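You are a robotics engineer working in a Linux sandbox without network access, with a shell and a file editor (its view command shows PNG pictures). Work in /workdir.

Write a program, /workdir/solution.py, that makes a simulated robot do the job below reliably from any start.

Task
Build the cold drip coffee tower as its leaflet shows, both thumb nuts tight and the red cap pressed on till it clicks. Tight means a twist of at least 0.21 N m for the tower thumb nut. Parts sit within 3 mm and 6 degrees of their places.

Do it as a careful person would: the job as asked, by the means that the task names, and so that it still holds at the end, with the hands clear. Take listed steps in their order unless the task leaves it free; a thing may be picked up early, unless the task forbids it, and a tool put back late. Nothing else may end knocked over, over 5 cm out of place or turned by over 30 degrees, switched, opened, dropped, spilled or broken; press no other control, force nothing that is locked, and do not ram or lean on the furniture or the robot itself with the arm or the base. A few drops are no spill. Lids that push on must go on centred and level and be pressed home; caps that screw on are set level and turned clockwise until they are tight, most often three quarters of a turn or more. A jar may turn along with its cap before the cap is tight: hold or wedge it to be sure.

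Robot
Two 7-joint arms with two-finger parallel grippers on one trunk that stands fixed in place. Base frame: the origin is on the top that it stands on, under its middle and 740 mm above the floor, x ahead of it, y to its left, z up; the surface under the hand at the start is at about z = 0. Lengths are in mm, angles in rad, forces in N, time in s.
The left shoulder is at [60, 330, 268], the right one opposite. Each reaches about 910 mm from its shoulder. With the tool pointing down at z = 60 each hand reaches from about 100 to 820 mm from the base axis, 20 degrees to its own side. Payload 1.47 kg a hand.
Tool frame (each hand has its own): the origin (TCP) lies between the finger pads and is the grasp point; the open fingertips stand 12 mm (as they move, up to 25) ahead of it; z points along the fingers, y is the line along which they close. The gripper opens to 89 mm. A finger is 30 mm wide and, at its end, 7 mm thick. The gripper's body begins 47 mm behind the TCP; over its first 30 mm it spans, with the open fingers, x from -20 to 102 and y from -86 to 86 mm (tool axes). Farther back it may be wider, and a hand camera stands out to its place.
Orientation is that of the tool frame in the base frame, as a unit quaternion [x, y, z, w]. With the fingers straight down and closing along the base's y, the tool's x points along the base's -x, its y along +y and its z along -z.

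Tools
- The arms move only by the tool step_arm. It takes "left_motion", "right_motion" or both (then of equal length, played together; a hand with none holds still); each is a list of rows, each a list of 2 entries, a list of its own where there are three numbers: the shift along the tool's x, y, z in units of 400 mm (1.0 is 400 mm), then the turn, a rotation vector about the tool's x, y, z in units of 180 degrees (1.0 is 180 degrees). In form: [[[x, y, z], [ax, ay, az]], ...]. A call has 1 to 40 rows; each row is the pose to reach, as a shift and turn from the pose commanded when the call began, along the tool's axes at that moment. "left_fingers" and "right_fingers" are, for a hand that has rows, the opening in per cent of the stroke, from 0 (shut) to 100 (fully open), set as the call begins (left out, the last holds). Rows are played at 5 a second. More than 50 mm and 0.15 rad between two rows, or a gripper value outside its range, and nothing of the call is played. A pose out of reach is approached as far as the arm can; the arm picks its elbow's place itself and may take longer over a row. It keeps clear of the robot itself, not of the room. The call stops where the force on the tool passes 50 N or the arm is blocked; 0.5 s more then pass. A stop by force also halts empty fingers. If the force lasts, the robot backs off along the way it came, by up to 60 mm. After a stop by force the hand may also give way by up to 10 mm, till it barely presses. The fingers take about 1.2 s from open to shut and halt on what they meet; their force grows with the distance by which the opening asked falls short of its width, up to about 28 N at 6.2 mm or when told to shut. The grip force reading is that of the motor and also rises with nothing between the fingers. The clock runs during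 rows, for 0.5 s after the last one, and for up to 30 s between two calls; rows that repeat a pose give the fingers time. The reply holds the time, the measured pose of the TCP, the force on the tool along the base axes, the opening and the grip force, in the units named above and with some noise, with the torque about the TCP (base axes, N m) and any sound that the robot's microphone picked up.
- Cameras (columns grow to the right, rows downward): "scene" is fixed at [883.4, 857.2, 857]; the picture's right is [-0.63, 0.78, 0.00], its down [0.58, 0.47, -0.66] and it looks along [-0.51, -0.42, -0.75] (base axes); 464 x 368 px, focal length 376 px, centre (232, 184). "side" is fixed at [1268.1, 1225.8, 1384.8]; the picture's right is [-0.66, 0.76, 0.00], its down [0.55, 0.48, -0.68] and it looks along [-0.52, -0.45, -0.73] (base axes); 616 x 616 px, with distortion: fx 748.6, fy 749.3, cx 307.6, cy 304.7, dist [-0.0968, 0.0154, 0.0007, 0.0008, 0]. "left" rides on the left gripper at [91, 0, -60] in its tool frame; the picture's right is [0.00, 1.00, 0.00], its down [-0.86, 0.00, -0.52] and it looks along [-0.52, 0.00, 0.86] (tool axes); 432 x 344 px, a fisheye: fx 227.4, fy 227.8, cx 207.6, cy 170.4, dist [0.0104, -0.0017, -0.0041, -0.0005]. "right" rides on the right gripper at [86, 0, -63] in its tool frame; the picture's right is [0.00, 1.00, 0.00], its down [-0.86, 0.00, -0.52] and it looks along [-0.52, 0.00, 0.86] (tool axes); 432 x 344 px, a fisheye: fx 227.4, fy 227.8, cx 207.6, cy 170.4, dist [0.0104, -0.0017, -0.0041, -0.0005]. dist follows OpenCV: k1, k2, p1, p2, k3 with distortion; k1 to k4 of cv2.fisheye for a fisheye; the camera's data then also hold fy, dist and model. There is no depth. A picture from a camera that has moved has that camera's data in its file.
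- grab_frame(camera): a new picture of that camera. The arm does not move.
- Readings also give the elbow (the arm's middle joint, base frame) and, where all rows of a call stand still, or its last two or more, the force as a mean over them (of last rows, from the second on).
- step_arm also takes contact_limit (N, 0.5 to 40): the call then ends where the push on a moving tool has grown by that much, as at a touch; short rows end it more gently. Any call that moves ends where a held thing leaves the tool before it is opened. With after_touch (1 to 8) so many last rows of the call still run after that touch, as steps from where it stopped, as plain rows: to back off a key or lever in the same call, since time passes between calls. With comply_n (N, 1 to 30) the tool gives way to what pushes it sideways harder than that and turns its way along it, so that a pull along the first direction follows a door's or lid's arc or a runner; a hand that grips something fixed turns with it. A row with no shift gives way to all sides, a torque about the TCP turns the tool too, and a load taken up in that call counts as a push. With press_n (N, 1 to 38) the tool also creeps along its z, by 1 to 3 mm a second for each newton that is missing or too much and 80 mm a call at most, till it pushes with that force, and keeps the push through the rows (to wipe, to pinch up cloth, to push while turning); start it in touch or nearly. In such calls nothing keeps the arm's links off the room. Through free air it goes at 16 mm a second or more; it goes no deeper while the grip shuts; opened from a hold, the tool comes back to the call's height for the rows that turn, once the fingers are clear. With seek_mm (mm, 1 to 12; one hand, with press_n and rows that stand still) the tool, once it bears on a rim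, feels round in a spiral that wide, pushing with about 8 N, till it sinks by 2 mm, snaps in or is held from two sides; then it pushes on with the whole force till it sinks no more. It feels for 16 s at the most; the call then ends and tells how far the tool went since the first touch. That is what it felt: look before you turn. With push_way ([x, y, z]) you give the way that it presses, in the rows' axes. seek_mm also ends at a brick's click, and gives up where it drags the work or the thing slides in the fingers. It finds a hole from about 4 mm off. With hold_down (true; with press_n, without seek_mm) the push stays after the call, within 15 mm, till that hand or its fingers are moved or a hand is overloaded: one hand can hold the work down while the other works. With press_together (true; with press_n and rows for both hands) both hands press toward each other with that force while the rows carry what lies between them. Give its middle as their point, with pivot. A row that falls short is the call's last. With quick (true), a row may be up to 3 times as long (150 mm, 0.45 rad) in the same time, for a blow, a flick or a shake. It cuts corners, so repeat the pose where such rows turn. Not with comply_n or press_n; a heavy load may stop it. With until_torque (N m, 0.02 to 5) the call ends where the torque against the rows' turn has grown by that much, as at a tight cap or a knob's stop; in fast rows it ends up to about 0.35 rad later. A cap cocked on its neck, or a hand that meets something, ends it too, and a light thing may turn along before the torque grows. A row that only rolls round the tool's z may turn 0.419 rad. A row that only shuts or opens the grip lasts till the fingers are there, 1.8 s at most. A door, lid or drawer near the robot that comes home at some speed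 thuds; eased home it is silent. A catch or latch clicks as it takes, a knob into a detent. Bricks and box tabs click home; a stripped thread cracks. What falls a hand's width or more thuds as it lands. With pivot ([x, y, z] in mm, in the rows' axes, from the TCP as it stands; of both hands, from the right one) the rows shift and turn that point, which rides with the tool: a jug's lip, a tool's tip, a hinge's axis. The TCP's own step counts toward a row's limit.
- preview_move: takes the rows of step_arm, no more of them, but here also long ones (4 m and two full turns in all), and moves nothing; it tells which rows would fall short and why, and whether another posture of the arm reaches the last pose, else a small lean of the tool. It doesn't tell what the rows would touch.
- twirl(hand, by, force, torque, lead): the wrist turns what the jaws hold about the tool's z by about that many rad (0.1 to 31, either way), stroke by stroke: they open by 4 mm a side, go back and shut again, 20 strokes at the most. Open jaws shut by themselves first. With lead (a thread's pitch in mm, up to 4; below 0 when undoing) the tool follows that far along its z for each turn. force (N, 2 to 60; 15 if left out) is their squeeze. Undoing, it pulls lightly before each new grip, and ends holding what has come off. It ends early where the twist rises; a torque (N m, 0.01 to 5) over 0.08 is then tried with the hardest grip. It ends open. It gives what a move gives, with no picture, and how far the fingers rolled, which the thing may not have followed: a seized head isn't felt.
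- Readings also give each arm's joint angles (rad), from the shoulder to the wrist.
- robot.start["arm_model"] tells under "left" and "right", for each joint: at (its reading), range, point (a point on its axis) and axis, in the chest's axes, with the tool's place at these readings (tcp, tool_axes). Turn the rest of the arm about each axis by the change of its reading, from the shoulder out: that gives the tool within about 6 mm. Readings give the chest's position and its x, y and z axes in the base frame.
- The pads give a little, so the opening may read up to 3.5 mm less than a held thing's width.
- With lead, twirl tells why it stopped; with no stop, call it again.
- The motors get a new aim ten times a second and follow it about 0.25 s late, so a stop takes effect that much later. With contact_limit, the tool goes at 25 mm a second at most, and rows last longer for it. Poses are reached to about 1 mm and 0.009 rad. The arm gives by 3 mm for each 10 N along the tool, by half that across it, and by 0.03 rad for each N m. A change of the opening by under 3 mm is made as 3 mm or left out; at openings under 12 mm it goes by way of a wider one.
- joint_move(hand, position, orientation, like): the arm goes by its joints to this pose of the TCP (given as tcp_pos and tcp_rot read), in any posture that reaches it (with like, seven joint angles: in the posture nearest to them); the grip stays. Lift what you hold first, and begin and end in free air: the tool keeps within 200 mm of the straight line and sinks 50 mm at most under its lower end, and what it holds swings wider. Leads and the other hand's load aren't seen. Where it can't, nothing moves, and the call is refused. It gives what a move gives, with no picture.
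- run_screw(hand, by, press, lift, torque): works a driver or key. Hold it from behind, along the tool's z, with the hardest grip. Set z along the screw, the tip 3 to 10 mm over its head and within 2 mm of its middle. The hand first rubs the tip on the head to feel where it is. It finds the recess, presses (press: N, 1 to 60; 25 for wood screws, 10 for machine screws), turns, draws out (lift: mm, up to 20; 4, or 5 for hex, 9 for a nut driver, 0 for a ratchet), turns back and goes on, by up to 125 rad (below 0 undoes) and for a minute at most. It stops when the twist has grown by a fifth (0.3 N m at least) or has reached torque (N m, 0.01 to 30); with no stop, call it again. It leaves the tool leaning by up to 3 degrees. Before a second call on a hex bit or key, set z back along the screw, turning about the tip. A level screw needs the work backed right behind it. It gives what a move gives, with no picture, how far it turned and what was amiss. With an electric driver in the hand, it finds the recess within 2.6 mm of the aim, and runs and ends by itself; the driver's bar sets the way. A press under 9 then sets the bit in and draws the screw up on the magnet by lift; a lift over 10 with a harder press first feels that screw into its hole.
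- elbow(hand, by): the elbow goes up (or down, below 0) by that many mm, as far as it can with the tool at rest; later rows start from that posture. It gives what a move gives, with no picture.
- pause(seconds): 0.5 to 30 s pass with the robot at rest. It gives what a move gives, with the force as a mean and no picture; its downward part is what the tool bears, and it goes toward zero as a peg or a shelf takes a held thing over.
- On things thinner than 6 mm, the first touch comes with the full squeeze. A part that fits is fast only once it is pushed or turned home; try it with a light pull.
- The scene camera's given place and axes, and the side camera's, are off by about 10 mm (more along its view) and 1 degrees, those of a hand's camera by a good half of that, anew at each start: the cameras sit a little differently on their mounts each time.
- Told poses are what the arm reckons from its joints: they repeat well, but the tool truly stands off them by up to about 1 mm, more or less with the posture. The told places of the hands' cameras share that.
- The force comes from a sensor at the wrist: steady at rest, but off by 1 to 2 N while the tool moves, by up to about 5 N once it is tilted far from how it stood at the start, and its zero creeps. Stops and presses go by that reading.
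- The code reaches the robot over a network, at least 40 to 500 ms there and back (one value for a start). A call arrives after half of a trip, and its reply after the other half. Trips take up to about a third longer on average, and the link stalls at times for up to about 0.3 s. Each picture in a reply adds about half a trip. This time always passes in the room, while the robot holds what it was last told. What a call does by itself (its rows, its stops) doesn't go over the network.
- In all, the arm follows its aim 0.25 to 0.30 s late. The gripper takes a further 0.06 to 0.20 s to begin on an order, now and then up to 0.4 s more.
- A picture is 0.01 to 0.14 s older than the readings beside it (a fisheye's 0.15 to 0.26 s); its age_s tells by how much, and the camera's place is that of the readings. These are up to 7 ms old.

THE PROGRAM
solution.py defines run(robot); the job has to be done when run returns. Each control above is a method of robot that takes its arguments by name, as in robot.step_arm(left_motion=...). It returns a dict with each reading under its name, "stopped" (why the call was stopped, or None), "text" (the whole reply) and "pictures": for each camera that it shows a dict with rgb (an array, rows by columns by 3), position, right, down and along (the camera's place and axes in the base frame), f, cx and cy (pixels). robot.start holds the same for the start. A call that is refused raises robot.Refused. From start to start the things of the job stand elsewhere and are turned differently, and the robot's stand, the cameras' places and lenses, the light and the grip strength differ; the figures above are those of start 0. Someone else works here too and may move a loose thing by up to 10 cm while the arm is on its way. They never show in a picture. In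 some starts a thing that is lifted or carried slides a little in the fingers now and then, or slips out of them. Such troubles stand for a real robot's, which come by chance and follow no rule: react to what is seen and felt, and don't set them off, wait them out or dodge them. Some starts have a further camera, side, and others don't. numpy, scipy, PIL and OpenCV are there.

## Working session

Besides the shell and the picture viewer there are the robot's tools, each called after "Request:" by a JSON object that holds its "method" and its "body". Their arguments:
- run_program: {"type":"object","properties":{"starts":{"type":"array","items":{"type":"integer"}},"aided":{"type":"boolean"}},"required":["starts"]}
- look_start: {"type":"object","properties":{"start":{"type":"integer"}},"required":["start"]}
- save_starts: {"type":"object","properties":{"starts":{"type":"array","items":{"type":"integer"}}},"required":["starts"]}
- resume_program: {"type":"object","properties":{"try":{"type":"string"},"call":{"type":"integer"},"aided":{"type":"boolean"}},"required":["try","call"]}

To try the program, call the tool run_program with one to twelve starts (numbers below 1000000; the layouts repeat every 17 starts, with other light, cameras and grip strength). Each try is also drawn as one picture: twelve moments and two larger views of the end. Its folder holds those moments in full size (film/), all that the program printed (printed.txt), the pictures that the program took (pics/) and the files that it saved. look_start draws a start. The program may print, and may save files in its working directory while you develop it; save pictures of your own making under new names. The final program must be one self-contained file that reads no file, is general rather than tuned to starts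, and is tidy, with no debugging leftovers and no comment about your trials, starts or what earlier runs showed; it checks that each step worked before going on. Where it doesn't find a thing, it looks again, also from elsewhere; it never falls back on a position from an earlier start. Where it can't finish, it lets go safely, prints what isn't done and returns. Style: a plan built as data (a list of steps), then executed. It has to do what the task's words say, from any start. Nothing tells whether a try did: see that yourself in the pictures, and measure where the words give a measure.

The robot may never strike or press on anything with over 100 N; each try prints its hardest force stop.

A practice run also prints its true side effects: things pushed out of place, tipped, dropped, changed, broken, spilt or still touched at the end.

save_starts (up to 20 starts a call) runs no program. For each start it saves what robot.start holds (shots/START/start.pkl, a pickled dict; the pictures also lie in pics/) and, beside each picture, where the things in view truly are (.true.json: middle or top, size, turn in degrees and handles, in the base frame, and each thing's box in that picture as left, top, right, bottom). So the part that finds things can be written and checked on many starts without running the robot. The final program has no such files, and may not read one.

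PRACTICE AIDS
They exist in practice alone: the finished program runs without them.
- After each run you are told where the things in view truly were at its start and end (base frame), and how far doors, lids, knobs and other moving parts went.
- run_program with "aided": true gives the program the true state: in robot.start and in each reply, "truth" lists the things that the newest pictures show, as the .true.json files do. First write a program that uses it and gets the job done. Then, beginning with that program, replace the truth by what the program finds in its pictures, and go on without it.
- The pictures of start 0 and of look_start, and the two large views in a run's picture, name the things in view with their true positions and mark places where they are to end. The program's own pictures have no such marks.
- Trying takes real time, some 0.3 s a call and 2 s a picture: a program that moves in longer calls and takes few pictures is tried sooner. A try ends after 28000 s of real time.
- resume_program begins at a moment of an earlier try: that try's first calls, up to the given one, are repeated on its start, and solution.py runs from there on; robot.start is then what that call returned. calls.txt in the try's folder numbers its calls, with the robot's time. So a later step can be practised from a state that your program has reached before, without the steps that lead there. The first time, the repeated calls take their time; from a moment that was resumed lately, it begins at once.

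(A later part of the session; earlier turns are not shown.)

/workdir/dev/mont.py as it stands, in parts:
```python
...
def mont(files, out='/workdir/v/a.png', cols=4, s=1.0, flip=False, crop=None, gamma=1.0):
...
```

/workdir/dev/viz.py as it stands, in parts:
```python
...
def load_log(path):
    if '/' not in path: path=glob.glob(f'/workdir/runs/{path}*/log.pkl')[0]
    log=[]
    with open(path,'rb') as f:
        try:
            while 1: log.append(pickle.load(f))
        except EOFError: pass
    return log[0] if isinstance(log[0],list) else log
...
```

Request:
{"method": "run_program", "body": {"starts": [211,206,217,207,213,215,216,219,220,228], "aided": true}}

```text
start 211: the program ran to its end; ended at 1032 s after 569 calls; force stops 0; side effects: none; picture: runs/030_start211/film.png
truly, at the start (base frame, mm): drip tower base middle [532.0, 228.0, 106.0], turned 123.0 degrees; amber carafe middle [174.0, 261.0, 33.0], turned -62.0 degrees; tower shelf middle [-17.0, 169.0, 6.0], turned 36.0 degrees; white filter cup middle [272.0, -91.0, 27.0], turned 53.0 degrees; stemmed sieve middle [299.0, 17.0, 32.0], turned 105.0 degrees; black drip spreader middle [133.0, 158.0, 8.0], turned -49.0 degrees; brass post sleeve middle [199.0, 27.0, 33.0], turned 10.0 degrees; brass post sleeve middle [635.0, 315.0, 33.0], turned -99.0 degrees; tower shelf middle [557.0, 484.0, 6.0], turned -137.0 degrees; clear water jar middle [357.0, 350.0, 34.0], turned 0.0 degrees; drip valve middle [444.0, 382.0, 44.0], turned -104.0 degrees; wooden jar lid middle [461.0, 108.0, 8.0], turned -41.0 degrees; tower thumb nut middle [311.0, 127.0, 8.0], turned 46.0 degrees; tower thumb nut middle [221.0, 82.0, 8.0], turned -8.0 degrees; red valve cap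 middle [693.0, 390.0, 8.0], turned -23.0 degrees; cold drip tower leaflet middle [326.0, 602.0, 133.0], turned 53.0 degrees
truly, at the end (base frame, mm): drip tower base middle [531.0, 227.0, 106.0], turned 123.0 degrees; amber carafe middle [532.0, 227.0, 53.0], turned -119.0 degrees; tower shelf middle [531.0, 227.0, 190.0], turned 123.0 degrees; white filter cup middle [533.0, 228.0, 119.0], turned 116.0 degrees; stemmed sieve middle [533.0, 228.0, 128.0], turned 153.0 degrees; black drip spreader middle [532.0, 227.0, 147.0], turned 105.0 degrees; brass post sleeve middle [493.0, 286.0, 151.0], turned 71.0 degrees; brass post sleeve middle [569.0, 169.0, 151.0], turned -125.0 degrees; tower shelf middle [532.0, 227.0, 112.0], turned -57.0 degrees; clear water jar middle [532.0, 228.0, 212.0], turned -12.0 degrees; drip valve middle [532.0, 227.0, 226.0], turned -146.0 degrees; wooden jar lid middle [532.0, 228.0, 248.0], turned -10.0 degrees; tower thumb nut middle [570.0, 169.0, 203.0], turned 59.0 degrees; tower thumb nut middle [493.0, 286.0, 203.0], turned 34.0 degrees; red valve cap middle [532.0, 227.0, 270.0], turned -36.0 degrees; cold drip tower leaflet middle [326.0, 602.0, 133.0], turned 53.0 degrees
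[140] set the spreader: the spreader is not where it was
[569] The tower is built.

start 206: the program ran to its end; ended at 785 s after 329 calls; force stops 0; side effects: none; picture: runs/030_start206/film.png
truly, at the start (base frame, mm): drip tower base middle [302.0, 313.0, 106.0], turned 91.0 degrees; amber carafe middle [469.0, 355.0, 33.0], turned 87.0 degrees; tower shelf middle [509.0, 41.0, 6.0], turned 87.0 degrees; white filter cup middle [471.0, 232.0, 27.0], turned -121.0 degrees; stemmed sieve middle [169.0, 302.0, 32.0], turned 168.0 degrees; black drip spreader middle [386.0, -53.0, 8.0], turned -170.0 degrees; brass post sleeve middle [202.0, 219.0, 33.0], turned 166.0 degrees; brass post sleeve middle [206.0, 405.0, 33.0], turned -25.0 degrees; tower shelf middle [285.0, 566.0, 6.0], turned 175.0 degrees; clear water jar middle [435.0, 517.0, 34.0], turned 140.0 degrees; drip valve middle [537.0, 316.0, 44.0], turned 130.0 degrees; wooden jar lid middle [504.0, 778.0, 8.0], turned -63.0 degrees; tower thumb nut middle [413.0, 64.0, 8.0], turned -153.0 degrees; tower thumb nut middle [297.0, 706.0, 8.0], turned -56.0 degrees; red valve cap middle [373.0, 704.0, 8.0], turned -156.0 degrees; cold drip tower leaflet middle [36.0, 652.0, 133.0], turned 100.0 degrees
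truly, at the end (base frame, mm): drip tower base middle [302.0, 313.0, 106.0], turned 91.0 degrees; amber carafe middle [302.0, 314.0, 53.0], turned 13.0 degrees; tower shelf middle [509.0, 41.0, 6.0], turned 87.0 degrees; white filter cup middle [301.0, 313.0, 119.0], turned -165.0 degrees; stemmed sieve middle [169.0, 302.0, 32.0], turned 168.0 degrees; black drip spreader middle [386.0, -53.0, 8.0], turned -170.0 degrees; brass post sleeve middle [202.0, 219.0, 33.0], turned 166.0 degrees; brass post sleeve middle [206.0, 405.0, 33.0], turned -25.0 degrees; tower shelf middle [302.0, 314.0, 112.0], turned 91.0 degrees; clear water jar middle [435.0, 517.0, 34.0], turned 140.0 degrees; drip valve middle [537.0, 316.0, 44.0], turned 130.0 degrees; wooden jar lid middle [504.0, 778.0, 8.0], turned -63.0 degrees; tower thumb nut middle [413.0, 64.0, 8.0], turned -153.0 degrees; tower thumb nut middle [297.0, 706.0, 8.0], turned -56.0 degrees; red valve cap middle [373.0, 704.0, 8.0], turned -156.0 degrees; cold drip tower leaflet middle [36.0, 652.0, 133.0], turned 100.0 degrees
[117] set the sieve: the sieve is not where it was
[139] set the sieve: the sieve is not where it was
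[162] set the sieve: the sieve is not where it was
[185] set the sieve: the sieve is not where it was
[207] set the sieve: the sieve is not where it was
[230] set the sieve: the sieve is not where it was
[253] set the sieve: the sieve is not where it was
[276] set the sieve: the sieve is not where it was
[300] set the sieve: the sieve is not where it was
[324] set the sieve: the sieve is not where it was
[324] GAVE UP set the sieve gave up after 10 tries
[324] Stopped: gave up after 10 tries.
[329] Not done: set the sieve; set the spreader; set the sleeve on one post; set the sleeve on the other post; set the shelf; set the nut on one post; tighten the nut on one po

start 217: the program ran to its end; ended at 1140 s after 553 calls; force stops 0; side effects: none; picture: runs/030_start217/film.png
truly, at the start (base frame, mm): drip tower base middle [406.0, 297.0, 106.0], turned -90.0 degrees; amber carafe middle [394.0, -118.0, 33.0], turned 157.0 degrees; tower shelf middle [195.0, 49.0, 6.0], turned -116.0 degrees; white filter cup middle [476.0, 131.0, 27.0], turned 8.0 degrees; stemmed sieve middle [340.0, -36.0, 32.0], turned 46.0 degrees; black drip spreader middle [466.0, -5.0, 8.0], turned -61.0 degrees; brass post sleeve middle [288.0, 254.0, 33.0], turned 56.0 degrees; brass post sleeve middle [404.0, 558.0, 33.0], turned 24.0 degrees; tower shelf middle [285.0, 672.0, 6.0], turned -112.0 degrees; clear water jar middle [222.0, 339.0, 34.0], turned -114.0 degrees; drip valve middle [506.0, 464.0, 44.0], turned -89.0 degrees; wooden jar lid middle [289.0, 496.0, 8.0], turned -56.0 degrees; tower thumb nut middle [506.0, 283.0, 8.0], turned -123.0 degrees; tower thumb nut middle [466.0, 613.0, 8.0], turned 132.0 degrees; red valve cap middle [441.0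, 691.0, 8.0], turned -74.0 degrees; cold drip tower leaflet middle [43.0, 659.0, 133.0], turned 91.0 degrees
truly, at the end (base frame, mm): drip tower base middle [406.0, 297.0, 106.0], turned -90.0 degrees; amber carafe middle [406.0, 297.0, 53.0], turned -158.0 degrees; tower shelf middle [407.0, 297.0, 112.0], turned -90.0 degrees; white filter cup middle [407.0, 297.0, 119.0], turned 68.0 degrees; stemmed sieve middle [407.0, 297.0, 128.0], turned 121.0 degrees; black drip spreader middle [407.0, 297.0, 147.0], turned -31.0 degrees; brass post sleeve middle [406.0, 227.0, 151.0], turned 83.0 degrees; brass post sleeve middle [406.0, 368.0, 151.0], turned -8.0 degrees; tower shelf middle [406.0, 297.0, 190.0], turned -91.0 degrees; clear water jar middle [406.0, 297.0, 212.0], turned -144.0 degrees; drip valve middle [407.0, 297.0, 226.0], turned -149.0 degrees; wooden jar lid middle [406.0, 297.0, 248.0], turned -101.0 degrees; tower thumb nut middle [405.0, 227.0, 203.0], turned -69.0 degrees; tower thumb nut middle [406.0, 367.0, 203.0], turned 100.0 degrees; red valve cap middle [407.0, 297.0, 270.0], turned -119.0 degrees; cold drip tower leaflet middle [43.0, 659.0, 133.0], turned 91.0 degrees
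[321] set the nut on the other post: the nut is not where it was
[553] The tower is built.

start 207: the program ran to its end; ended at 935 s after 480 calls; force stops 0; side effects: none; picture: runs/030_start207/film.png
truly, at the start (base frame, mm): drip tower base middle [274.0, 326.0, 106.0], turned -76.0 degrees; amber carafe middle [255.0, 32.0, 33.0], turned -116.0 degrees; tower shelf middle [128.0, 131.0, 6.0], turned -178.0 degrees; white filter cup middle [101.0, -48.0, 27.0], turned -142.0 degrees; stemmed sieve middle [190.0, -66.0, 32.0], turned -8.0 degrees; black drip spreader middle [407.0, -37.0, 8.0], turned 167.0 degrees; brass post sleeve middle [338.0, -109.0, 33.0], turned 160.0 degrees; brass post sleeve middle [403.0, 138.0, 33.0], turned 127.0 degrees; tower shelf middle [512.0, 213.0, 6.0], turned 60.0 degrees; clear water jar middle [705.0, 365.0, 34.0], turned -87.0 degrees; drip valve middle [771.0, 407.0, 44.0], turned 118.0 degrees; wooden jar lid middle [669.0, 574.0, 8.0], turned -128.0 degrees; tower thumb nut middle [432.0, 50.0, 8.0], turned -110.0 degrees; tower thumb nut middle [472.0, 424.0, 8.0], turned 31.0 degrees; red valve cap middle [583.0, 137.0, 8.0], turned -73.0 degrees; cold drip tower leaflet middle [421.0, 658.0, 133.0], turned 44.0 degrees
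truly, at the end (base frame, mm): drip tower base middle [274.0, 326.0, 106.0], turned -76.0 degrees; amber carafe middle [275.0, 327.0, 53.0], turned -57.0 degrees; tower shelf middle [275.0, 327.0, 112.0], turned -76.0 degrees; white filter cup middle [274.0, 327.0, 119.0], turned -38.0 degrees; stemmed sieve middle [317.0, 149.0, 13.0], turned -24.0 degrees; black drip spreader middle [407.0, -37.0, 8.0], turned 167.0 degrees; brass post sleeve middle [338.0, -109.0, 33.0], turned 160.0 degrees; brass post sleeve middle [403.0, 138.0, 33.0], turned 127.0 degrees; tower shelf middle [512.0, 213.0, 6.0], turned 60.0 degrees; clear water jar middle [705.0, 365.0, 34.0], turned -87.0 degrees; drip valve middle [771.0, 407.0, 44.0], turned 118.0 degrees; wooden jar lid middle [669.0, 574.0, 8.0], turned -128.0 degrees; tower thumb nut middle [432.0, 50.0, 8.0], turned -110.0 degrees; tower thumb nut middle [472.0, 424.0, 8.0], turned 31.0 degrees; red valve cap middle [583.0, 137.0, 8.0], turned -73.0 degrees; cold drip tower leaflet middle [421.0, 658.0, 133.0], turned 44.0 degrees
[139] set the sieve: the sieve slipped out of the fingers
[181] set the sieve: the sieve is not where it was
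[218] set the sieve: the sieve is not where it was
[255] set the sieve: the sieve is not where it was
[292] set the sieve: the sieve is not where it was
[329] set the sieve: the sieve is not where it was
[366] set the sieve: the sieve is not where it was
[403] set the sieve: the sieve is not where it was
[440] set the sieve: the sieve is not where it was
[477] set the sieve: the sieve is not where it was
[477] GAVE UP set the sieve gave up after 10 tries
[477] Stopped: gave up after 10 tries.
[480] Not done: set the sieve; set the spreader; set the sleeve on one post; set the sleeve on the other post; set the shelf; set the nut on one post; tighten the nut on one po

start 213: the program ran to its end; ended at 1192 s after 617 calls; force stops 0; side effects: none; picture: runs/030_start213/film.png
truly, at the start (base frame, mm): drip tower base middle [274.0, 402.0, 106.0], turned -171.0 degrees; amber carafe middle [510.0, 292.0, 33.0], turned -43.0 degrees; tower shelf middle [222.0, 43.0, 6.0], turned -77.0 degrees; white filter cup middle [505.0, -33.0, 27.0], turned 33.0 degrees; stemmed sieve middle [337.0, 133.0, 32.0], turned 110.0 degrees; black drip spreader middle [392.0, -32.0, 8.0], turned -70.0 degrees; brass post sleeve middle [191.0, 211.0, 33.0], turned -148.0 degrees; brass post sleeve middle [520.0, 522.0, 33.0], turned 127.0 degrees; tower shelf middle [244.0, 705.0, 6.0], turned -134.0 degrees; clear water jar middle [405.0, 701.0, 34.0], turned -61.0 degrees; drip valve middle [468.0, 549.0, 44.0], turned 1.0 degrees; wooden jar lid middle [496.0, 430.0, 8.0], turned 145.0 degrees; tower thumb nut middle [297.0, 263.0, 8.0], turned 85.0 degrees; tower thumb nut middle [315.0, 543.0, 8.0], turned 152.0 degrees; red valve cap middle [488.0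, 687.0, 8.0], turned -100.0 degrees; cold drip tower leaflet middle [13.0, 637.0, 133.0], turned 82.0 degrees
truly, at the end (base frame, mm): drip tower base middle [274.0, 401.0, 106.0], turned -171.0 degrees; amber carafe middle [274.0, 402.0, 53.0], turned 71.0 degrees; tower shelf middle [273.0, 401.0, 190.0], turned -171.0 degrees; white filter cup middle [274.0, 403.0, 119.0], turned 102.0 degrees; stemmed sieve middle [274.0, 403.0, 128.0], turned -170.0 degrees; black drip spreader middle [274.0, 403.0, 147.0], turned 14.0 degrees; brass post sleeve middle [204.0, 390.0, 151.0], turned -89.0 degrees; brass post sleeve middle [343.0, 412.0, 151.0], turned 122.0 degrees; tower shelf middle [274.0, 402.0, 112.0], turned 9.0 degrees; clear water jar middle [274.0, 402.0, 212.0], turned -52.0 degrees; drip valve middle [275.0, 402.0, 226.0], turned 57.0 degrees; wooden jar lid middle [274.0, 402.0, 248.0], turned -146.0 degrees; tower thumb nut middle [204.0, 390.0, 203.0], turned 101.0 degrees; tower thumb nut middle [343.0, 412.0, 203.0], turned 121.0 degrees; red valve cap middle [274.0, 402.0, 270.0], turned -92.0 degrees
[509] set the valve: the valve has slid in the fingers
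[617] The tower is built.

start 215: the program ran to its end; ended at 1085 s after 597 calls; force stops 0; side effects: none; picture: runs/030_start215/film.png
truly, at the start (base frame, mm): drip tower base middle [281.0, 324.0, 106.0], turned -133.0 degrees; amber carafe middle [388.0, 48.0, 33.0], turned 10.0 degrees; tower shelf middle [140.0, 140.0, 6.0], turned -121.0 degrees; white filter cup middle [234.0, 45.0, 27.0], turned -166.0 degrees; stemmed sieve middle [319.0, -58.0, 32.0], turned -29.0 degrees; black drip spreader middle [170.0, -127.0, 8.0], turned 60.0 degrees; brass post sleeve middle [418.0, 221.0, 33.0], turned 47.0 degrees; brass post sleeve middle [598.0, 167.0, 33.0], turned -44.0 degrees; tower shelf middle [556.0, 310.0, 6.0], turned -131.0 degrees; clear water jar middle [693.0, 410.0, 34.0], turned 86.0 degrees; drip valve middle [717.0, 327.0, 44.0], turned -105.0 degrees; wooden jar lid middle [579.0, 490.0, 8.0], turned 107.0 degrees; tower thumb nut middle [402.0, 275.0, 8.0], turned -114.0 degrees; tower thumb nut middle [517.0, 69.0, 8.0], turned 77.0 degrees; red valve cap middle [686.0, 279.0, 8.0], turned -99.0 degrees; cold drip tower leaflet middle [449.0, 656.0, 133.0], turned 42.0 degrees
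truly, at the end (base frame, mm): drip tower base middle [281.0, 324.0, 106.0], turned -133.0 degrees; amber carafe middle [281.0, 324.0, 53.0], turned 72.0 degrees; tower shelf middle [281.0, 325.0, 112.0], turned -133.0 degrees; white filter cup middle [282.0, 324.0, 119.0], turned -89.0 degrees; stemmed sieve middle [282.0, 324.0, 128.0], turned 63.0 degrees; black drip spreader middle [281.0, 324.0, 147.0], turned 152.0 degrees; brass post sleeve middle [233.0, 274.0, 151.0], turned 70.0 degrees; brass post sleeve middle [328.0, 376.0, 151.0], turned -5.0 degrees; tower shelf middle [281.0, 325.0, 190.0], turned -133.0 degrees; clear water jar middle [281.0, 325.0, 212.0], turned 103.0 degrees; drip valve middle [281.0, 325.0, 226.0], turned -88.0 degrees; wooden jar lid middle [281.0, 324.0, 248.0], turned 109.0 degrees; tower thumb nut middle [233.0, 273.0, 203.0], turned -101.0 degrees; tower thumb nut middle [328.0, 376.0, 203.0], turned 117.0 degrees; red valve cap middle [281.0, 325.0, 270.0], turned -81.0 degrees; cold drip tower leaflet middle [449.0, 656.0, 133.0], turned 42.0 degrees
[597] The tower is built.

start 216: the program ran to its end; ended at 1083 s after 593 calls; force stops 0; side effects: none; picture: runs/030_start216/film.png
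truly, at the start (base frame, mm): drip tower base middle [240.0, 285.0, 106.0], turned 84.0 degrees; amber carafe middle [229.0, -101.0, 33.0], turned 85.0 degrees; tower shelf middle [68.0, 153.0, 6.0], turned 88.0 degrees; white filter cup middle [172.0, -8.0, 27.0], turned -19.0 degrees; stemmed sieve middle [398.0, 4.0, 32.0], turned 164.0 degrees; black drip spreader middle [271.0, -188.0, 8.0], turned 96.0 degrees; brass post sleeve middle [214.0, 58.0, 33.0], turned 67.0 degrees; brass post sleeve middle [90.0, 462.0, 33.0], turned -138.0 degrees; tower shelf middle [181.0, 624.0, 6.0], turned -110.0 degrees; clear water jar middle [363.0, 282.0, 34.0], turned -82.0 degrees; drip valve middle [440.0, 389.0, 44.0], turned 152.0 degrees; wooden jar lid middle [215.0, 460.0, 8.0], turned -94.0 degrees; tower thumb nut middle [210.0, 118.0, 8.0], turned 165.0 degrees; tower thumb nut middle [397.0, 596.0, 8.0], turned 118.0 degrees; red valve cap middle [391.0, 454.0, 8.0], turned -97.0 degrees
truly, at the end (base frame, mm): drip tower base middle [242.0, 284.0, 106.0], turned 84.0 degrees; amber carafe middle [242.0, 283.0, 53.0], turned 169.0 degrees; tower shelf middle [242.0, 284.0, 112.0], turned -96.0 degrees; white filter cup middle [243.0, 284.0, 119.0], turned -10.0 degrees; stemmed sieve middle [243.0, 284.0, 128.0], turned -158.0 degrees; black drip spreader middle [243.0, 284.0, 147.0], turned 134.0 degrees; brass post sleeve middle [233.0, 214.0, 151.0], turned 78.0 degrees; brass post sleeve middle [250.0, 353.0, 151.0], turned 157.0 degrees; tower shelf middle [242.0, 284.0, 190.0], turned -97.0 degrees; clear water jar middle [243.0, 284.0, 212.0], turned -73.0 degrees; drip valve middle [243.0, 284.0, 226.0], turned 131.0 degrees; wooden jar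 lid middle [242.0, 284.0, 248.0], turned -130.0 degrees; tower thumb nut middle [234.0, 214.0, 203.0], turned 138.0 degrees; tower thumb nut middle [249.0, 353.0, 203.0], turned 74.0 degrees; red valve cap middle [243.0, 284.0, 270.0], turned -135.0 degrees
[593] The tower is built.

start 219: the program ran to its end; ended at 1233 s after 668 calls; force stops 0; side effects: none; picture: runs/030_start219/film.png
truly, at the start (base frame, mm): drip tower base middle [291.0, 283.0, 106.0], turned -12.0 degrees; amber carafe middle [539.0, 377.0, 33.0], turned 75.0 degrees; tower shelf middle [147.0, 19.0, 6.0], turned 96.0 degrees; white filter cup middle [493.0, 6.0, 27.0], turned 150.0 degrees; stemmed sieve middle [466.0, 292.0, 32.0], turned 15.0 degrees; black drip spreader middle [371.0, 147.0, 8.0], turned -18.0 degrees; brass post sleeve middle [366.0, 499.0, 33.0], turned -132.0 degrees; brass post sleeve middle [480.0, 456.0, 33.0], turned 110.0 degrees; tower shelf middle [227.0, 493.0, 6.0], turned -100.0 degrees; clear water jar middle [464.0, 522.0, 34.0], turned 172.0 degrees; drip valve middle [399.0, 708.0, 44.0], turned 127.0 degrees; wooden jar lid middle [493.0, 649.0, 8.0], turned 44.0 degrees; tower thumb nut middle [330.0, 54.0, 8.0], turned 23.0 degrees; tower thumb nut middle [334.0, 589.0, 8.0], turned 139.0 degrees; red valve cap middle [317.0, 393.0, 8.0], turned 115.0 degrees
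truly, at the end (base frame, mm): drip tower base middle [291.0, 283.0, 106.0], turned -12.0 degrees; amber carafe middle [290.0, 283.0, 53.0], turned 18.0 degrees; tower shelf middle [291.0, 282.0, 190.0], turned 168.0 degrees; white filter cup middle [290.0, 282.0, 119.0], turned 153.0 degrees; stemmed sieve middle [290.0, 283.0, 128.0], turned -13.0 degrees; black drip spreader middle [291.0, 282.0, 147.0], turned -15.0 degrees; brass post sleeve middle [360.0, 268.0, 151.0], turned 176.0 degrees; brass post sleeve middle [222.0, 297.0, 151.0], turned -140.0 degrees; tower shelf middle [291.0, 283.0, 112.0], turned 167.0 degrees; clear water jar middle [291.0, 282.0, 212.0], turned 85.0 degrees; drip valve middle [291.0, 282.0, 226.0], turned 39.0 degrees; wooden jar lid middle [291.0, 282.0, 248.0], turned -29.0 degrees; tower thumb nut middle [359.0, 268.0, 203.0], turned 53.0 degrees; tower thumb nut middle [222.0, 298.0, 203.0], turned 29.0 degrees; red valve cap middle [291.0, 282.0, 270.0], turned 74.0 degrees
[239] set the shelf: the shelf slipped out of the fingers
[305] set the nut on one post: the nut is not where it was
[668] The tower is built.

start 220: the program ran to its end; ended at 1183 s after 615 calls; force stops 0; side effects: none; picture: runs/030_start220/film.png
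truly, at the start (base frame, mm): drip tower base middle [244.0, 301.0, 106.0], turned -80.0 degrees; amber carafe middle [494.0, 345.0, 33.0], turned -90.0 degrees; tower shelf middle [218.0, 19.0, 6.0], turned -110.0 degrees; white filter cup middle [425.0, 207.0, 27.0], turned 38.0 degrees; stemmed sieve middle [455.0, 100.0, 32.0], turned -122.0 degrees; black drip spreader middle [346.0, 99.0, 8.0], turned 26.0 degrees; brass post sleeve middle [540.0, 68.0, 33.0], turned 136.0 degrees; brass post sleeve middle [505.0, 545.0, 33.0], turned 56.0 degrees; tower shelf middle [346.0, 713.0, 6.0], turned 130.0 degrees; clear water jar middle [413.0, 545.0, 34.0], turned 94.0 degrees; drip valve middle [322.0, 515.0, 44.0], turned 117.0 degrees; wooden jar lid middle [415.0, 309.0, 8.0], turned -168.0 degrees; tower thumb nut middle [513.0, 265.0, 8.0], turned 77.0 degrees; tower thumb nut middle [387.0, 427.0, 8.0], turned -83.0 degrees; red valve cap middle [522.0, 433.0, 8.0], turned 19.0 degrees
truly, at the end (base frame, mm): drip tower base middle [245.0, 301.0, 106.0], turned -80.0 degrees; amber carafe middle [244.0, 301.0, 53.0], turned -80.0 degrees; tower shelf middle [245.0, 301.0, 112.0], turned -81.0 degrees; white filter cup middle [245.0, 302.0, 119.0], turned 77.0 degrees; stemmed sieve middle [244.0, 301.0, 128.0], turned -97.0 degrees; black drip spreader middle [245.0, 302.0, 147.0], turned 81.0 degrees; brass post sleeve middle [233.0, 370.0, 151.0], turned 167.0 degrees; brass post sleeve middle [256.0, 232.0, 151.0], turned 138.0 degrees; tower shelf middle [244.0, 301.0, 190.0], turned 100.0 degrees; clear water jar middle [245.0, 301.0, 212.0], turned 58.0 degrees; drip valve middle [246.0, 301.0, 226.0], turned 82.0 degrees; wooden jar lid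 middle [245.0, 301.0, 248.0], turned -72.0 degrees; tower thumb nut middle [233.0, 370.0, 203.0], turned 112.0 degrees; tower thumb nut middle [256.0, 232.0, 203.0], turned -102.0 degrees; red valve cap middle [246.0, 301.0, 270.0], turned 104.0 degrees
[615] The tower is built.

start 228: the program ran to its end; ended at 1253 s after 631 calls; force stops 0; side effects: none; picture: runs/030_start228/film.png
truly, at the start (base frame, mm): drip tower base middle [531.0, 228.0, 106.0], turned 123.0 degrees; amber carafe middle [174.0, 261.0, 33.0], turned -62.0 degrees; tower shelf middle [-17.0, 169.0, 6.0], turned 36.0 degrees; white filter cup middle [272.0, -91.0, 27.0], turned 53.0 degrees; stemmed sieve middle [299.0, 17.0, 32.0], turned 105.0 degrees; black drip spreader middle [133.0, 158.0, 8.0], turned -49.0 degrees; brass post sleeve middle [199.0, 27.0, 33.0], turned 10.0 degrees; brass post sleeve middle [635.0, 315.0, 33.0], turned -99.0 degrees; tower shelf middle [557.0, 484.0, 6.0], turned -137.0 degrees; clear water jar middle [357.0, 350.0, 34.0], turned 0.0 degrees; drip valve middle [444.0, 383.0, 44.0], turned -104.0 degrees; wooden jar lid middle [461.0, 108.0, 8.0], turned -41.0 degrees; tower thumb nut middle [311.0, 127.0, 8.0], turned 46.0 degrees; tower thumb nut middle [221.0, 82.0, 8.0], turned -8.0 degrees; red valve cap middle [693.0, 390.0, 8.0], turned -23.0 degrees; cold drip tower leaflet middle [326.0, 602.0, 133.0], turned 53.0 degrees
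truly, at the end (base frame, mm): drip tower base middle [532.0, 228.0, 106.0], turned 123.0 degrees; amber carafe middle [531.0, 228.0, 53.0], turned -119.0 degrees; tower shelf middle [532.0, 228.0, 190.0], turned 123.0 degrees; white filter cup middle [533.0, 228.0, 119.0], turned -162.0 degrees; stemmed sieve middle [532.0, 228.0, 128.0], turned 153.0 degrees; black drip spreader middle [533.0, 229.0, 147.0], turned -45.0 degrees; brass post sleeve middle [493.0, 286.0, 151.0], turned 70.0 degrees; brass post sleeve middle [570.0, 169.0, 151.0], turned -112.0 degrees; tower shelf middle [532.0, 228.0, 112.0], turned -57.0 degrees; clear water jar middle [532.0, 229.0, 212.0], turned 4.0 degrees; drip valve middle [533.0, 229.0, 226.0], turned -146.0 degrees; wooden jar lid middle [533.0, 230.0, 248.0], turned -12.0 degrees; tower thumb nut middle [570.0, 169.0, 203.0], turned 57.0 degrees; tower thumb nut middle [493.0, 286.0, 203.0], turned 33.0 degrees; red valve cap middle [533.0, 229.0, 270.0], turned -33.0 degrees; cold drip tower leaflet middle [326.0, 602.0, 133.0], turned 53.0 degrees
[96] set the cup: the cup slipped out of the fingers
[631] The tower is built.
```

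```bash
cd /workdir/dev && sed -n 1,231p src/30_see.py
```

```text
# ---------------------------------------------------------------- pictures and edge fitting

@dataclass(eq=False)
class Thing:
    kind: str
    pose: Pose
    shape: Shape = None

    def __post_init__(self):
        self.shape = self.shape or SHAPES[self.kind]


@dataclass(eq=False)
class Mount:
    """How a camera sits on its hand, as told and as found, and the colour that it gives the table top."""
    told: Pose
    pose: Pose
    paint: np.ndarray = None


def told_pose(picture):
    axes = np.stack([picture[key] for key in ("right", "down", "along")], 1)
    return Pose(np.array(picture["position"], float), Rotation.from_matrix(axes).as_matrix())


class View:
    """A picture; pose is that of the hand that carries the camera, and opening that of its fingers."""

    def __init__(self, picture, mount, pose=ORIGIN, opening=None):
        self.mount, self.pose, self.opening = mount, pose, opening
        self.lens = {key: value for key, value in picture.items() if key != "rgb"}
        self.rgb = np.asarray(picture["rgb"], np.float32)
        self.size = np.array(self.rgb.shape[1::-1])
        mix = np.array([[0.33, 1.1, 0.7], [0.45, -1.1, 0.7], [0.22, 0.0, -1.4]], np.float32)
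        self.tones = cv2.GaussianBlur(self.rgb @ mix / np.percentile(self.rgb, 70), (0, 0), 0.6)

    @property
    def camera(self):
        return self.pose @ self.mount.pose

    def project(self, points):
        x, y, z = np.moveaxis(self.camera.inv()(points), -1, 0)
        lens, k = self.lens, self.lens.get("dist", np.zeros(5))
        if lens.get("model") == "fisheye":
            r = np.hypot(x, y) + 1e-9
            theta = np.arctan2(r, z)
            scale = theta * np.polyval([*k[3::-1], 1], theta ** 2) / r
            u, v = x * scale, y * scale
            wild = theta > 1.06
        else:
            x, y = x / np.maximum(z, 1), y / np.maximum(z, 1)
            r2 = x ** 2 + y ** 2
            scale = np.polyval([k[4], k[1], k[0], 1], r2)
            u = x * scale + 2 * k[2] * x * y + k[3] * (r2 + 2 * x ** 2)
            v = y * scale + 2 * k[3] * x * y + k[2] * (r2 + 2 * y ** 2)
            wild = r2 > 2.5
        return np.stack([lens["f"] * u + lens["cx"] + 1e4 * wild, lens.get("fy", lens["f"]) * v + lens["cy"]], -1)

    def inside(self, pixels, border=2):
        return ((pixels >= border) & (pixels <= self.size - 1 - border)).all(-1)

    def hidden(self, points, things):
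        eye = self.camera.p
        solids = [(thing.shape, thing.pose) for thing in things]
        if self.opening is not None:
            solids.append((hand_shape(self.opening), self.pose))
        hidden = np.zeros(len(points), bool)
        for shape, pose in solids:
            back = pose.inv()
            hidden |= blocked(shape, back(points), back(eye))
        return hidden


def sample(image, pixels, smooth=cv2.INTER_LINEAR):
    flat = pixels.reshape(-1, 2).astype(np.float32)
    padded = np.resize(flat, (len(flat) // 1024 + 1, 1024, 2))
    values = cv2.remap(image, padded, None, smooth, borderMode=cv2.BORDER_REPLICATE)
    return values.reshape(-1, *image.shape[2:])[:len(flat)].reshape(*pixels.shape[:-1], *image.shape[2:])


@dataclass
class Edges:
    """The visible edge points of one thing in one view, and where the picture shows them."""
    view: View
    thing: Thing
    points: np.ndarray
    normals: np.ndarray
    numbers: np.ndarray
    sorts: np.ndarray
    found: np.ndarray = None
    weights: np.ndarray = None

    def pixels(self, shift=0.0):
        return self.view.project(self.thing.pose(self.points) + shift)

    def contrast(self, pixels):
        def tones(across):
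            return sample(self.view.tones, pixels + across * self.normals)

        step = np.linalg.norm(tones(0.7) - tones(-0.7), axis=-1)
        if not (self.sorts == BAND).any():
            return step
        ridge = 2 * tones(0)[..., 0] - tones(1.5)[..., 0] - tones(-1.5)[..., 0]
        return np.where(self.sorts == BAND, np.maximum(ridge, 0), step)

    def search(self, span):
        """Finds, across each edge point, the nearest clear step in the picture."""
        pixels, offsets = self.pixels(), np.arange(-span - 0.5, span + 0.6, 0.5)
        steps = self.contrast(pixels + offsets[:, None, None] * self.normals)
        before, middle, after = steps[:-2], steps[1:-1], steps[2:]
        merit = middle * ((middle > before) & (middle >= after)) / (1 + (offsets[1:-1, None] / (0.6 * span)) ** 2)
        best, each = merit.argmax(0), np.arange(len(pixels))
        before, middle, after = before[best, each], middle[best, each], after[best, each]
        offset = offsets[1:-1][best] + 0.25 * (after - before) / np.maximum(2 * middle - before - after, 1e-6)
        self.found = pixels + np.clip(offset, -span, span)[:, None] * self.normals
        self.weights = (merit[best, each] > 0) * middle ** 2 / (middle ** 2 + 0.08 ** 2) * np.where(self.sorts, 1, 0.5)
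        return self

    def misses(self, shift=0.0):
        return ((self.pixels(shift) - self.found) * self.normals).sum(-1)


def edges_of(view, thing, others=(), every=2.0):
    eye = thing.pose.inv()(view.camera.p)
    points, along, numbers, sorts = edge_points(thing.shape, eye, every * np.linalg.norm(eye) / view.lens["f"])
    placed = thing.pose(points)
    pixels = view.project(placed)
    run = view.project(thing.pose(points + 0.5 * along)) - pixels
    keep = view.inside(pixels, 4)
    keep[keep] = ~view.hidden(placed[keep], [thing, *(other for other in others if other is not thing)])
    return Edges(view, thing, points[keep], unit(run[keep, ::-1] * [1, -1]), numbers[keep], sorts[keep])


def nudged(pose, step):
    """A pose shifted along, and turned about, its own axes."""
    return pose @ Pose(np.asarray(step[:3], float), turn(step[3:]))


def adjust(edges, spreads, homes, cut):
    """One robust least-squares step. spreads: how far the pose of each thing, mount or view may stray from home."""
    slots = {key: np.arange(6 * k, 6 * k + 6) for k, key in enumerate(spreads)}
    prior = 1 / np.maximum(np.concatenate(list(spreads.values())), 1e-6) ** 2
    strays = [homes[key].inv() @ key.pose for key in spreads]
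    normal, pull = np.diag(prior), prior * np.concatenate([np.r_[s.p, turn_of(s.R)] for s in strays])
    for e in edges:
        miss, placed = e.misses(), e.thing.pose(e.points)
        slope = (e.misses(0.05 * np.eye(3)[:, None]) - miss).T / 0.05
        movers = [(key, frame, sign) for key, frame, sign in
                  ((e.thing, e.thing.pose, 1), (e.view.mount, e.view.camera, -1), (e.view, e.view.pose, -1)) if key in slots]
        jacobian = np.hstack([sign * np.hstack([slope @ frame.R, np.cross(placed - frame.p, slope) @ frame.R])
                              for _, frame, sign in movers])
        slot = np.concatenate([slots[key] for key, _, _ in movers])
        weight = e.weights * np.maximum(1 - (miss / cut) ** 2, 0) ** 2 / 1.5 ** 2
        normal[np.ix_(slot, slot)] += jacobian.T @ (weight[:, None] * jacobian)
        pull[slot] += jacobian.T @ (weight * miss)
    step = -np.linalg.solve(normal, pull)
    for key, slot in slots.items():
        key.pose = nudged(key.pose, step[slot])
    return normal


def fit(pairs, spreads, others=(), spans=(4, 2.5, 1.5, 1.5), homes=None):
    """Moves things (and camera mounts) until their edges lie on those of the pictures; pairs are (view, thing)."""
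    homes = {key: key.pose for key in spreads} | (homes or {})
    for span in spans:
        edges = [e.search(span) for e in (edges_of(view, thing, others) for view, thing in pairs) if len(e.points) > 5]
        for cut in (1.5 * span, span, 0.8 * span):
            adjust(edges, spreads, homes, cut)
    return edges


def agreement(edges):
    """The share of a fitted thing's edges that the pictures bear out."""
    borne = [e.weights * np.exp(-(e.misses() / 0.8) ** 2) for e in edges]
    return sum(b.sum() for b in borne) / (sum(np.where(e.sorts, 1, 0.5).sum() for e in edges) + 5)


def best_fit(views, kind, poses, spread, others, spans=(4, 2.5, 1.5, 1.5)):
    """Fits a part from each of several poses; gives the best agreement and the pose that has it."""
    trials = [Thing(kind, pose) for pose in poses]
    scores = [agreement(fit([(view, trial) for view in views], {trial: spread}, others, spans)) for trial in trials]
    return max(scores), trials[np.argmax(scores)].pose


def finger_edges(views, blur=0.01):
    """The edges of the open fingers, on a picture made of the lightest background that the views have."""
    rgb = cv2.GaussianBlur(np.max([view.rgb for view in views if view.opening > WIDEST - 1], 0), (0, 0), blur)
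    view = View(views[0].lens | {"rgb": rgb}, views[0].mount)
    points, along, numbers, _ = edge_points(FINGER_EDGES, view.camera.p, 0.5)
    run = view.project(points + 0.5 * along) - view.project(points)
    fingers = Thing("fingers", ORIGIN, FINGER_EDGES)
    return Edges(view, fingers, points, unit(run[:, ::-1] * [1, -1]), numbers, np.full(len(points), OUTLINE))


def standing(thing, stray):
    """How far a thing that rests on the table may stray from its pose in a fit."""
    vertical = np.abs(thing.pose.R[2]) > 0.7
    turns = thing.kind in ("base", "shelf") or not vertical[2]
    return np.r_[np.where(vertical, 0.3, stray), vertical * turns * stray / 100]


MOUNT_SPREAD = np.array([6, 6, 12, 0.012, 0.012, 0.012])


def place_camera(views):
    """Finds roughly how a camera sits on its hand, from where it shows the open fingers."""
    mount = views[0].mount
    edges = finger_edges(views, 2.5)
    across, along = np.arange(-16.0, 17, 2), np.arange(-36.0, 37, 2)
    shifts = np.array(list(itertools.product(across, across, along))) @ mount.pose.R.T
    merit = [edges.contrast(edges.pixels(-some[:, None])).sum(1) for some in np.array_split(shifts, 12)]
    mount.pose = mount.pose.shifted(shifts[np.concatenate(merit).argmax()])
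    for span in (5, 3):
        edges = [finger_edges(views).search(span)]
        for cut in (1.5 * span, span, 0.8 * span):
            adjust(edges, {mount: MOUNT_SPREAD * [1, 1, 1, 0.2, 0.2, 0.2]}, {mount: mount.told}, cut)


def calibrate(views, things, spans=(4, 2.5, 1.5, 1.5)):
    """Refines a camera's mount and the things' places together, from the open fingers and from several sides."""
    mount = views[0].mount
    spreads = {thing: standing(thing, 30) for thing in things} | {view: np.repeat([0.4, 0.0012], 3) for view in views}
    homes = {key: key.pose for key in spreads} | {mount: mount.told}
    for span in spans:
        edges = [edges_of(view, thing, things) for view in views for thing in things
                 if np.linalg.norm(thing.pose.p - view.camera.p) < 750]
        edges = [e.search(span) for e in edges + [finger_edges(views)] if len(e.points) > 10]
        for cut in (1.5 * span, span, 0.8 * span):
            adjust(edges, spreads | {mount: MOUNT_SPREAD}, homes, cut)
```

```bash
cd /workdir/dev && cat src/35_find.py; cat mont.py; python lg.py 030_start206 113 117 | cut -c1-200;  python lg.py 030_start207 176 181 | cut -c1-200; python - <<'E'
from viz import *
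from mont import mont
ims=[]
for run,ks in (('030_start206',(117,139)),('030_start207',(181,218))):
    log=load_log(run)
    for k in ks:
        p=list(log[k][2]['pictures'].values())[0]; ims.append(p['rgb'])
mont(ims,cols=2)
E
```

```text
# ---------------------------------------------------------------- finding things on the table

# Lightness, warmth and greenness (logarithms, against the table top nearby): their means and their spreads.
WOOD = [((-0.75, 0.72, -0.065), (0.17, 0.14, 0.03))]
BRASS = [((-0.35, 0.72, 0.13), (0.22, 0.1, 0.025))]
COLOURS = {
    "table": [((-0.02, 0, 0), (0.09, 0.022, 0.01))],
    "leaflet": [((0.1, 0.33, 0), (0.2, 0.06, 0.02))],
    "base": WOOD,
    "shelf": WOOD,
    "carafe": [((-0.7, 0.85, -0.06), (0.15, 0.3, 0.05)), ((-0.77, 1.22, 0.16), (0.1, 0.12, 0.05))],
    "cup": [((-0.05, 0.23, -0.01), (0.33, 0.04, 0.012))],
    "sieve": [((-0.05, 0.17, -0.02), (0.12, 0.03, 0.01))],
    "spreader": [((-1.0, 0.16, -0.02), (0.15, 0.09, 0.015))],
    "sleeve": BRASS,
    "nut": BRASS,
    "jar": [((-0.23, 0.03, 0.05), (0.16, 0.06, 0.015))],
    "valve": BRASS,
    "lid": [((-0.15, 0.82, 0.06), (0.08, 0.06, 0.02))],
    "cap": [((-0.58, 0.96, -0.38), (0.18, 0.2, 0.06))],
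}
ANY_COLOUR = 0.25


def log_colours(rgb):
    r, g, b = np.moveaxis(np.log(cv2.GaussianBlur(rgb, (0, 0), 0.7) + 12), 2, 0)
    return np.stack([(r + g + b) / 3, r - b, g - (r + b) / 2], 2)


def off_hue(colours, paint):
    return np.hypot(colours[..., 1] - paint[1], 2 * (colours[..., 2] - paint[2]))


def table_paint(views):
    """The table top's colour in one camera's pictures: that of the bluest large and light patch."""
    colours = np.vstack([log_colours(view.rgb)[::3, ::3].reshape(-1, 3) for view in views])
    colours = colours[colours[:, 0] > np.percentile(colours[:, 0], 90) - 0.6]
    paint = np.median(colours[colours[:, 1] < np.percentile(colours[:, 1], 6)], 0)
    for _ in range(6):
        paint = colours[off_hue(colours, paint) < 0.05].mean(0)
    return paint


def against_table(view):
    """A picture's colours less that of the table top nearby, which takes out light, shade and colour cast."""
    colours, paint = log_colours(view.rgb), view.mount.paint
    alike = (off_hue(colours, paint) < 0.07) & (colours[..., 0] > paint[0] - 0.8)
    alike = cv2.erode(alike.astype(np.float32), np.ones((3, 3)))[..., None]
    sums = cv2.GaussianBlur(np.dstack([colours * alike, alike]), (0, 0), 20)
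    return (colours - (sums[..., :3] + 0.01 * paint) / (sums[..., 3:] + 0.01)).astype(np.float32)


def likelihood(colours, kind):
    total = 0
    for mean, spread in COLOURS[kind]:
        covariance = np.diag(np.square(spread)) + 0.28 ** 2 * np.outer(mean, mean)
        whiten = np.linalg.cholesky(np.linalg.inv(2 * covariance)).T
        off = cv2.transform(colours, np.column_stack([whiten, -whiten @ mean]))
        total += np.exp(-cv2.transform(off ** 2, np.ones((1, 3)))) / np.float32(np.linalg.det(2 * np.pi * covariance) ** 0.5)
    return total


@functools.cache
def pieces(kind):
    """Sets of points whose convex hulls make up a shape."""
    ring = np.array([heading(a) for a in np.arange(13) * np.pi / 6])
    found = [np.array(list(itertools.product(*zip(*box)))) for box in SHAPES[kind].boxes]
    for x, z0, z1, bore, radius in SHAPES[kind].tubes:
        rings = np.array([[x, 0, z] + r * ring for z in (z0, z1) for r in (bore, radius)])
        found += [rings[:, k:k + 2].reshape(-1, 3) for k in range(12)] if kind == "shelf" and not x else [np.vstack(rings[1::2])]
    return found


class Chart:
    """Pictures laid onto a square of the table's plane, and what they tell of the things there."""

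    def __init__(self, views, centre, reach, cell):
        steps = np.arange(-reach, reach, cell)
        self.views, self.cell = views, cell
        self.ground = np.stack([*np.meshgrid(centre[0] + steps, centre[1] + steps), np.zeros((len(steps),) * 2)], 2)
        self.weights, self.colours = [], []
        for view in views:
            pixels, eye = view.project(self.ground), view.camera.p
            seen = view.inside(pixels)
            seen[seen] = ~view.hidden(self.ground[seen], [])
            self.colours.append(cv2.remap(against_table(view), np.float32(pixels), None, cv2.INTER_LINEAR))
            self.weights.append(np.float32(seen * eye[2] * (cell * view.lens["f"]) ** 2
                                           / np.linalg.norm(self.ground - eye, axis=2) ** 3))
        self.table = [likelihood(colours, "table") for colours in self.colours]
        self.bare = np.any([(weight > 0.003 * cell ** 2) & (table > 4 * ANY_COLOUR)
                            for weight, table in zip(self.weights, self.table)], 0)

    def layers(self, kind):
        """For each picture and cell, in pixels: the evidence for a kind less that for the table, that for it, and all."""
        owns = [likelihood(colours, kind) for colours in self.colours]
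        return [cv2.merge([(own - table) * weight / (own + table + ANY_COLOUR), own * weight / (own + table + ANY_COLOUR), weight])
                for own, table, weight in zip(owns, self.table, self.weights)]

    def index(self, point):
        """Column and row of the cell at a point."""
        return np.round((point[..., :2] - self.ground[0, 0, :2]) / self.cell).astype(int)

    def shadow(self, view, thing, border):
        """The cells that a thing hides in a picture, as a mask, and the mask's first column and row."""
        eye, parts = view.camera.p, pieces(thing.kind)
        corners = thing.pose(np.vstack(parts))
        cast = eye + (corners - eye) * (eye[2] / np.maximum(eye[2] - corners[:, 2:], 0.3 * eye[2]))
        low = self.index(cast.min(0)) - border
        size = self.index(cast.max(0)) + border + 1 - low
        fine = np.zeros(3 * size[::-1], np.uint8)
        cast = np.int32(3 * ((cast[:, :2] - self.ground[0, 0, :2]) / self.cell - low) + 1.5)
        for points in np.split(cast, np.cumsum([len(part) for part in parts])[:-1]):
            cv2.fillConvexPoly(fine, cv2.convexHull(points), 255)
        return cv2.resize(fine, tuple(size), interpolation=cv2.INTER_AREA) / np.float32(255), low

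    def explain(self, thing):
        """Takes what a known thing hides out of further searches."""
        for view, weight in zip(self.views, self.weights):
            mask, low = self.shadow(view, thing, 2)
            weight *= 1 - window(cv2.dilate(mask, np.ones((3, 3))), -low, weight.shape)

    def match(self, thing, layers, span):
        """Slides a thing's outline over the pictures; gives its best score (1 at most) and its pose there."""
        slide, rim = round(span / self.cell), max(3, round(10 / self.cell))
        sums = np.zeros((4, 2 * slide + 1, 2 * slide + 1), np.float32)
        for view, layer in zip(self.views, layers):
            if window(layer, self.index(thing.pose.p) - slide, sums.shape[1:])[..., 2].any():
                mask, low = self.shadow(view, thing, rim + 1)
                ring = cv2.dilate(mask, np.ones((2 * rim + 1,) * 2)) - cv2.dilate(mask, np.ones((3, 3)))
                gain, own, weight = cv2.split(window(layer, low - slide, np.add(mask.shape, 2 * slide)))
                sums += [cv2.matchTemplate(*pair, cv2.TM_CCORR)
                         for pair in ((gain, mask), (weight, mask), (own, ring), (weight, ring))]
        gain, area, spill, around = sums
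        score = gain / np.maximum(area + 15, 0.6 * area.max()) - spill / (around + 1)
        best = np.unravel_index(score.argmax(), score.shape)
        return score[best], thing.pose.shifted(self.cell * np.array([best[1] - slide, best[0] - slide, 0]))

    def search(self, kind, stances, allowed, count):
        """The likeliest places of a kind among the allowed cells: (score, thing). stances: its poses at the origin."""
        layers = self.layers(kind)
        size = np.ptp(stances[0](np.vstack(pieces(kind))), axis=0)[:2].mean()
        _, own, weight = cv2.split(sum(layers))
        own = own / (weight + 0.002 * self.cell ** 2) * allowed * cv2.dilate(np.float32(~self.bare), np.ones((3, 3)))
        near, far = (cv2.GaussianBlur(own, (0, 0), share * size / self.cell) for share in (0.25, 0.7))
        heat, span = near - far, 15 + 0.4 * size
        found = []
        while len(found) < count and heat.max() > 0.02:
            seed = self.ground[np.unravel_index(heat.argmax(), heat.shape)]
            score, pose = max((self.match(Thing(kind, stance.shifted(seed)), layers, span) for stance in stances),
                              key=lambda trial: trial[0])
            for place in (seed, pose.p):
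                heat[np.linalg.norm(self.ground - place, axis=2) < 10 + 0.6 * size] = 0
            found.append((score, Thing(kind, pose)))
        return found


def window(image, low, shape):
    """A part of an image from a column and row on, with zeros where it reaches beyond the image."""
    shift = np.float32([[1, 0, -low[0]], [0, 1, -low[1]]])
    return cv2.warpAffine(image, shift, (int(shape[1]), int(shape[0])), flags=cv2.INTER_NEAREST)


SIDE_TILTS = dict.fromkeys(["carafe", "spreader", "sleeve", "nut", "jar", "lid", "cap"], np.pi / 2) | {
    "cup": 1.38, "sieve": 1.8, "valve": 1.71}
FLAT_PARTS = ("spreader", "nut", "lid", "cap")


def resting(kind, tilt, yaw):
    """The pose of a part that rests on the table at the origin, its axis tilted toward yaw."""
    axes = spin(heading(np.pi / 2), tilt)
    points = np.vstack(pieces(kind)) @ axes.T
    middle = (points.min(0) + points.max(0)) / 2
    return upright(0, 0, 0, yaw) @ Pose(-middle * FLAT - min(points[:, 2].min(), 0) * UP, axes)


def stances(kind, fallen=False):
    """Sets of poses at the origin in which a thing may be found: upright and, after a fall, on its side or head."""
    if kind not in SIDE_TILTS:
        return [[upright(0, 0, 0, yaw) for yaw in np.arange(15) * np.pi / 15]]
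    if not fallen:
        return [[ORIGIN]]
    sideways = [resting(kind, SIDE_TILTS[kind], yaw) for yaw in np.arange(36) * np.pi / 18]
    return [[ORIGIN], sideways] + [[resting(kind, np.pi, 0)]] * (kind in FLAT_PARTS)
import cv2, numpy as np, sys
def mont(files, out='/workdir/v/a.png', cols=4, s=1.0, flip=False, crop=None, gamma=1.0):
    ims=[]
    for f in files:
        im=cv2.imread(f) if isinstance(f,str) else f
        if flip: im=im[::-1,::-1]
        if crop: im=im[crop[1]:crop[3],crop[0]:crop[2]]
        if gamma!=1: im=(255*(im/255.)**gamma).astype(np.uint8)
        im=cv2.resize(im,None,fx=s,fy=s,interpolation=cv2.INTER_CUBIC)
        if isinstance(f,str): cv2.putText(im,f.split('/')[-1][:-4],(4,14),0,0.5,(0,255,255),1)
        ims.append(im)
    h=max(i.shape[0] for i in ims); w=max(i.shape[1] for i in ims)
    ims=[np.pad(i,((0,h-i.shape[0]),(0,w-i.shape[1]),(0,0))) for i in ims]
    while len(ims)%cols: ims.append(np.zeros_like(ims[0]))
    cv2.imwrite(out,np.vstack([np.hstack(ims[k:k+cols]) for k in range(0,len(ims),cols)]))
113 262s joint l like [0.91, -0.5, -0.13, 2.68, -0.23, 1.74, -0.17] got [0.874, -0.496, -0.094, 2.684, -0.222, 1.737, -0.185] | [177.9, 286.1, 189.4] F [1.1, 0.3, 0.7] o 57.2   
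114 264s step_ l 5x [0. 0. 0.] fingers=32.9 | [178.1, 286.2, 189.4] F [1.1, 0.2, 0.6] o 29.2   
115 pic left
116 268s step_ l 7x [65.1  0.3 63.4] | [177.3, 286.4, 99.2] F [1.4, 0.5, 0.6] o 29.2   
117 pic left
176 322s joint l like [0.61, -0.41, -0.0, 2.71, -0.0, 0.84, 0.0] got [0.585, -0.407, 0.028, 2.707, 0.016, 0.843, -0.016] | [317.1, 148.9, 140.0] F [0.0, 0.2, 0.1] o 88.9   
177 323s pause l  seconds=0.5 | [317.2, 149.0, 140.1] F [0.1, 0.1, 0.1] o 88.9   
178 pic left
179 334s joint l like [0.63, -0.42, -0.0, 2.71, -0.0, 0.85, -1.17] got [0.651, -0.419, -0.023, 2.709, -0.014, 0.852, -1.166] | [314.0, 145.5, 143.1] F [-0.1, 0.2, -0.3] o 88.9   
180 338s step_ l 8x [0. 0. 0.] fingers=20.3 | [314.0, 145.5, 143.1] F [-0.1, 0.1, -0.2] o 17.6   
181 pic left
```

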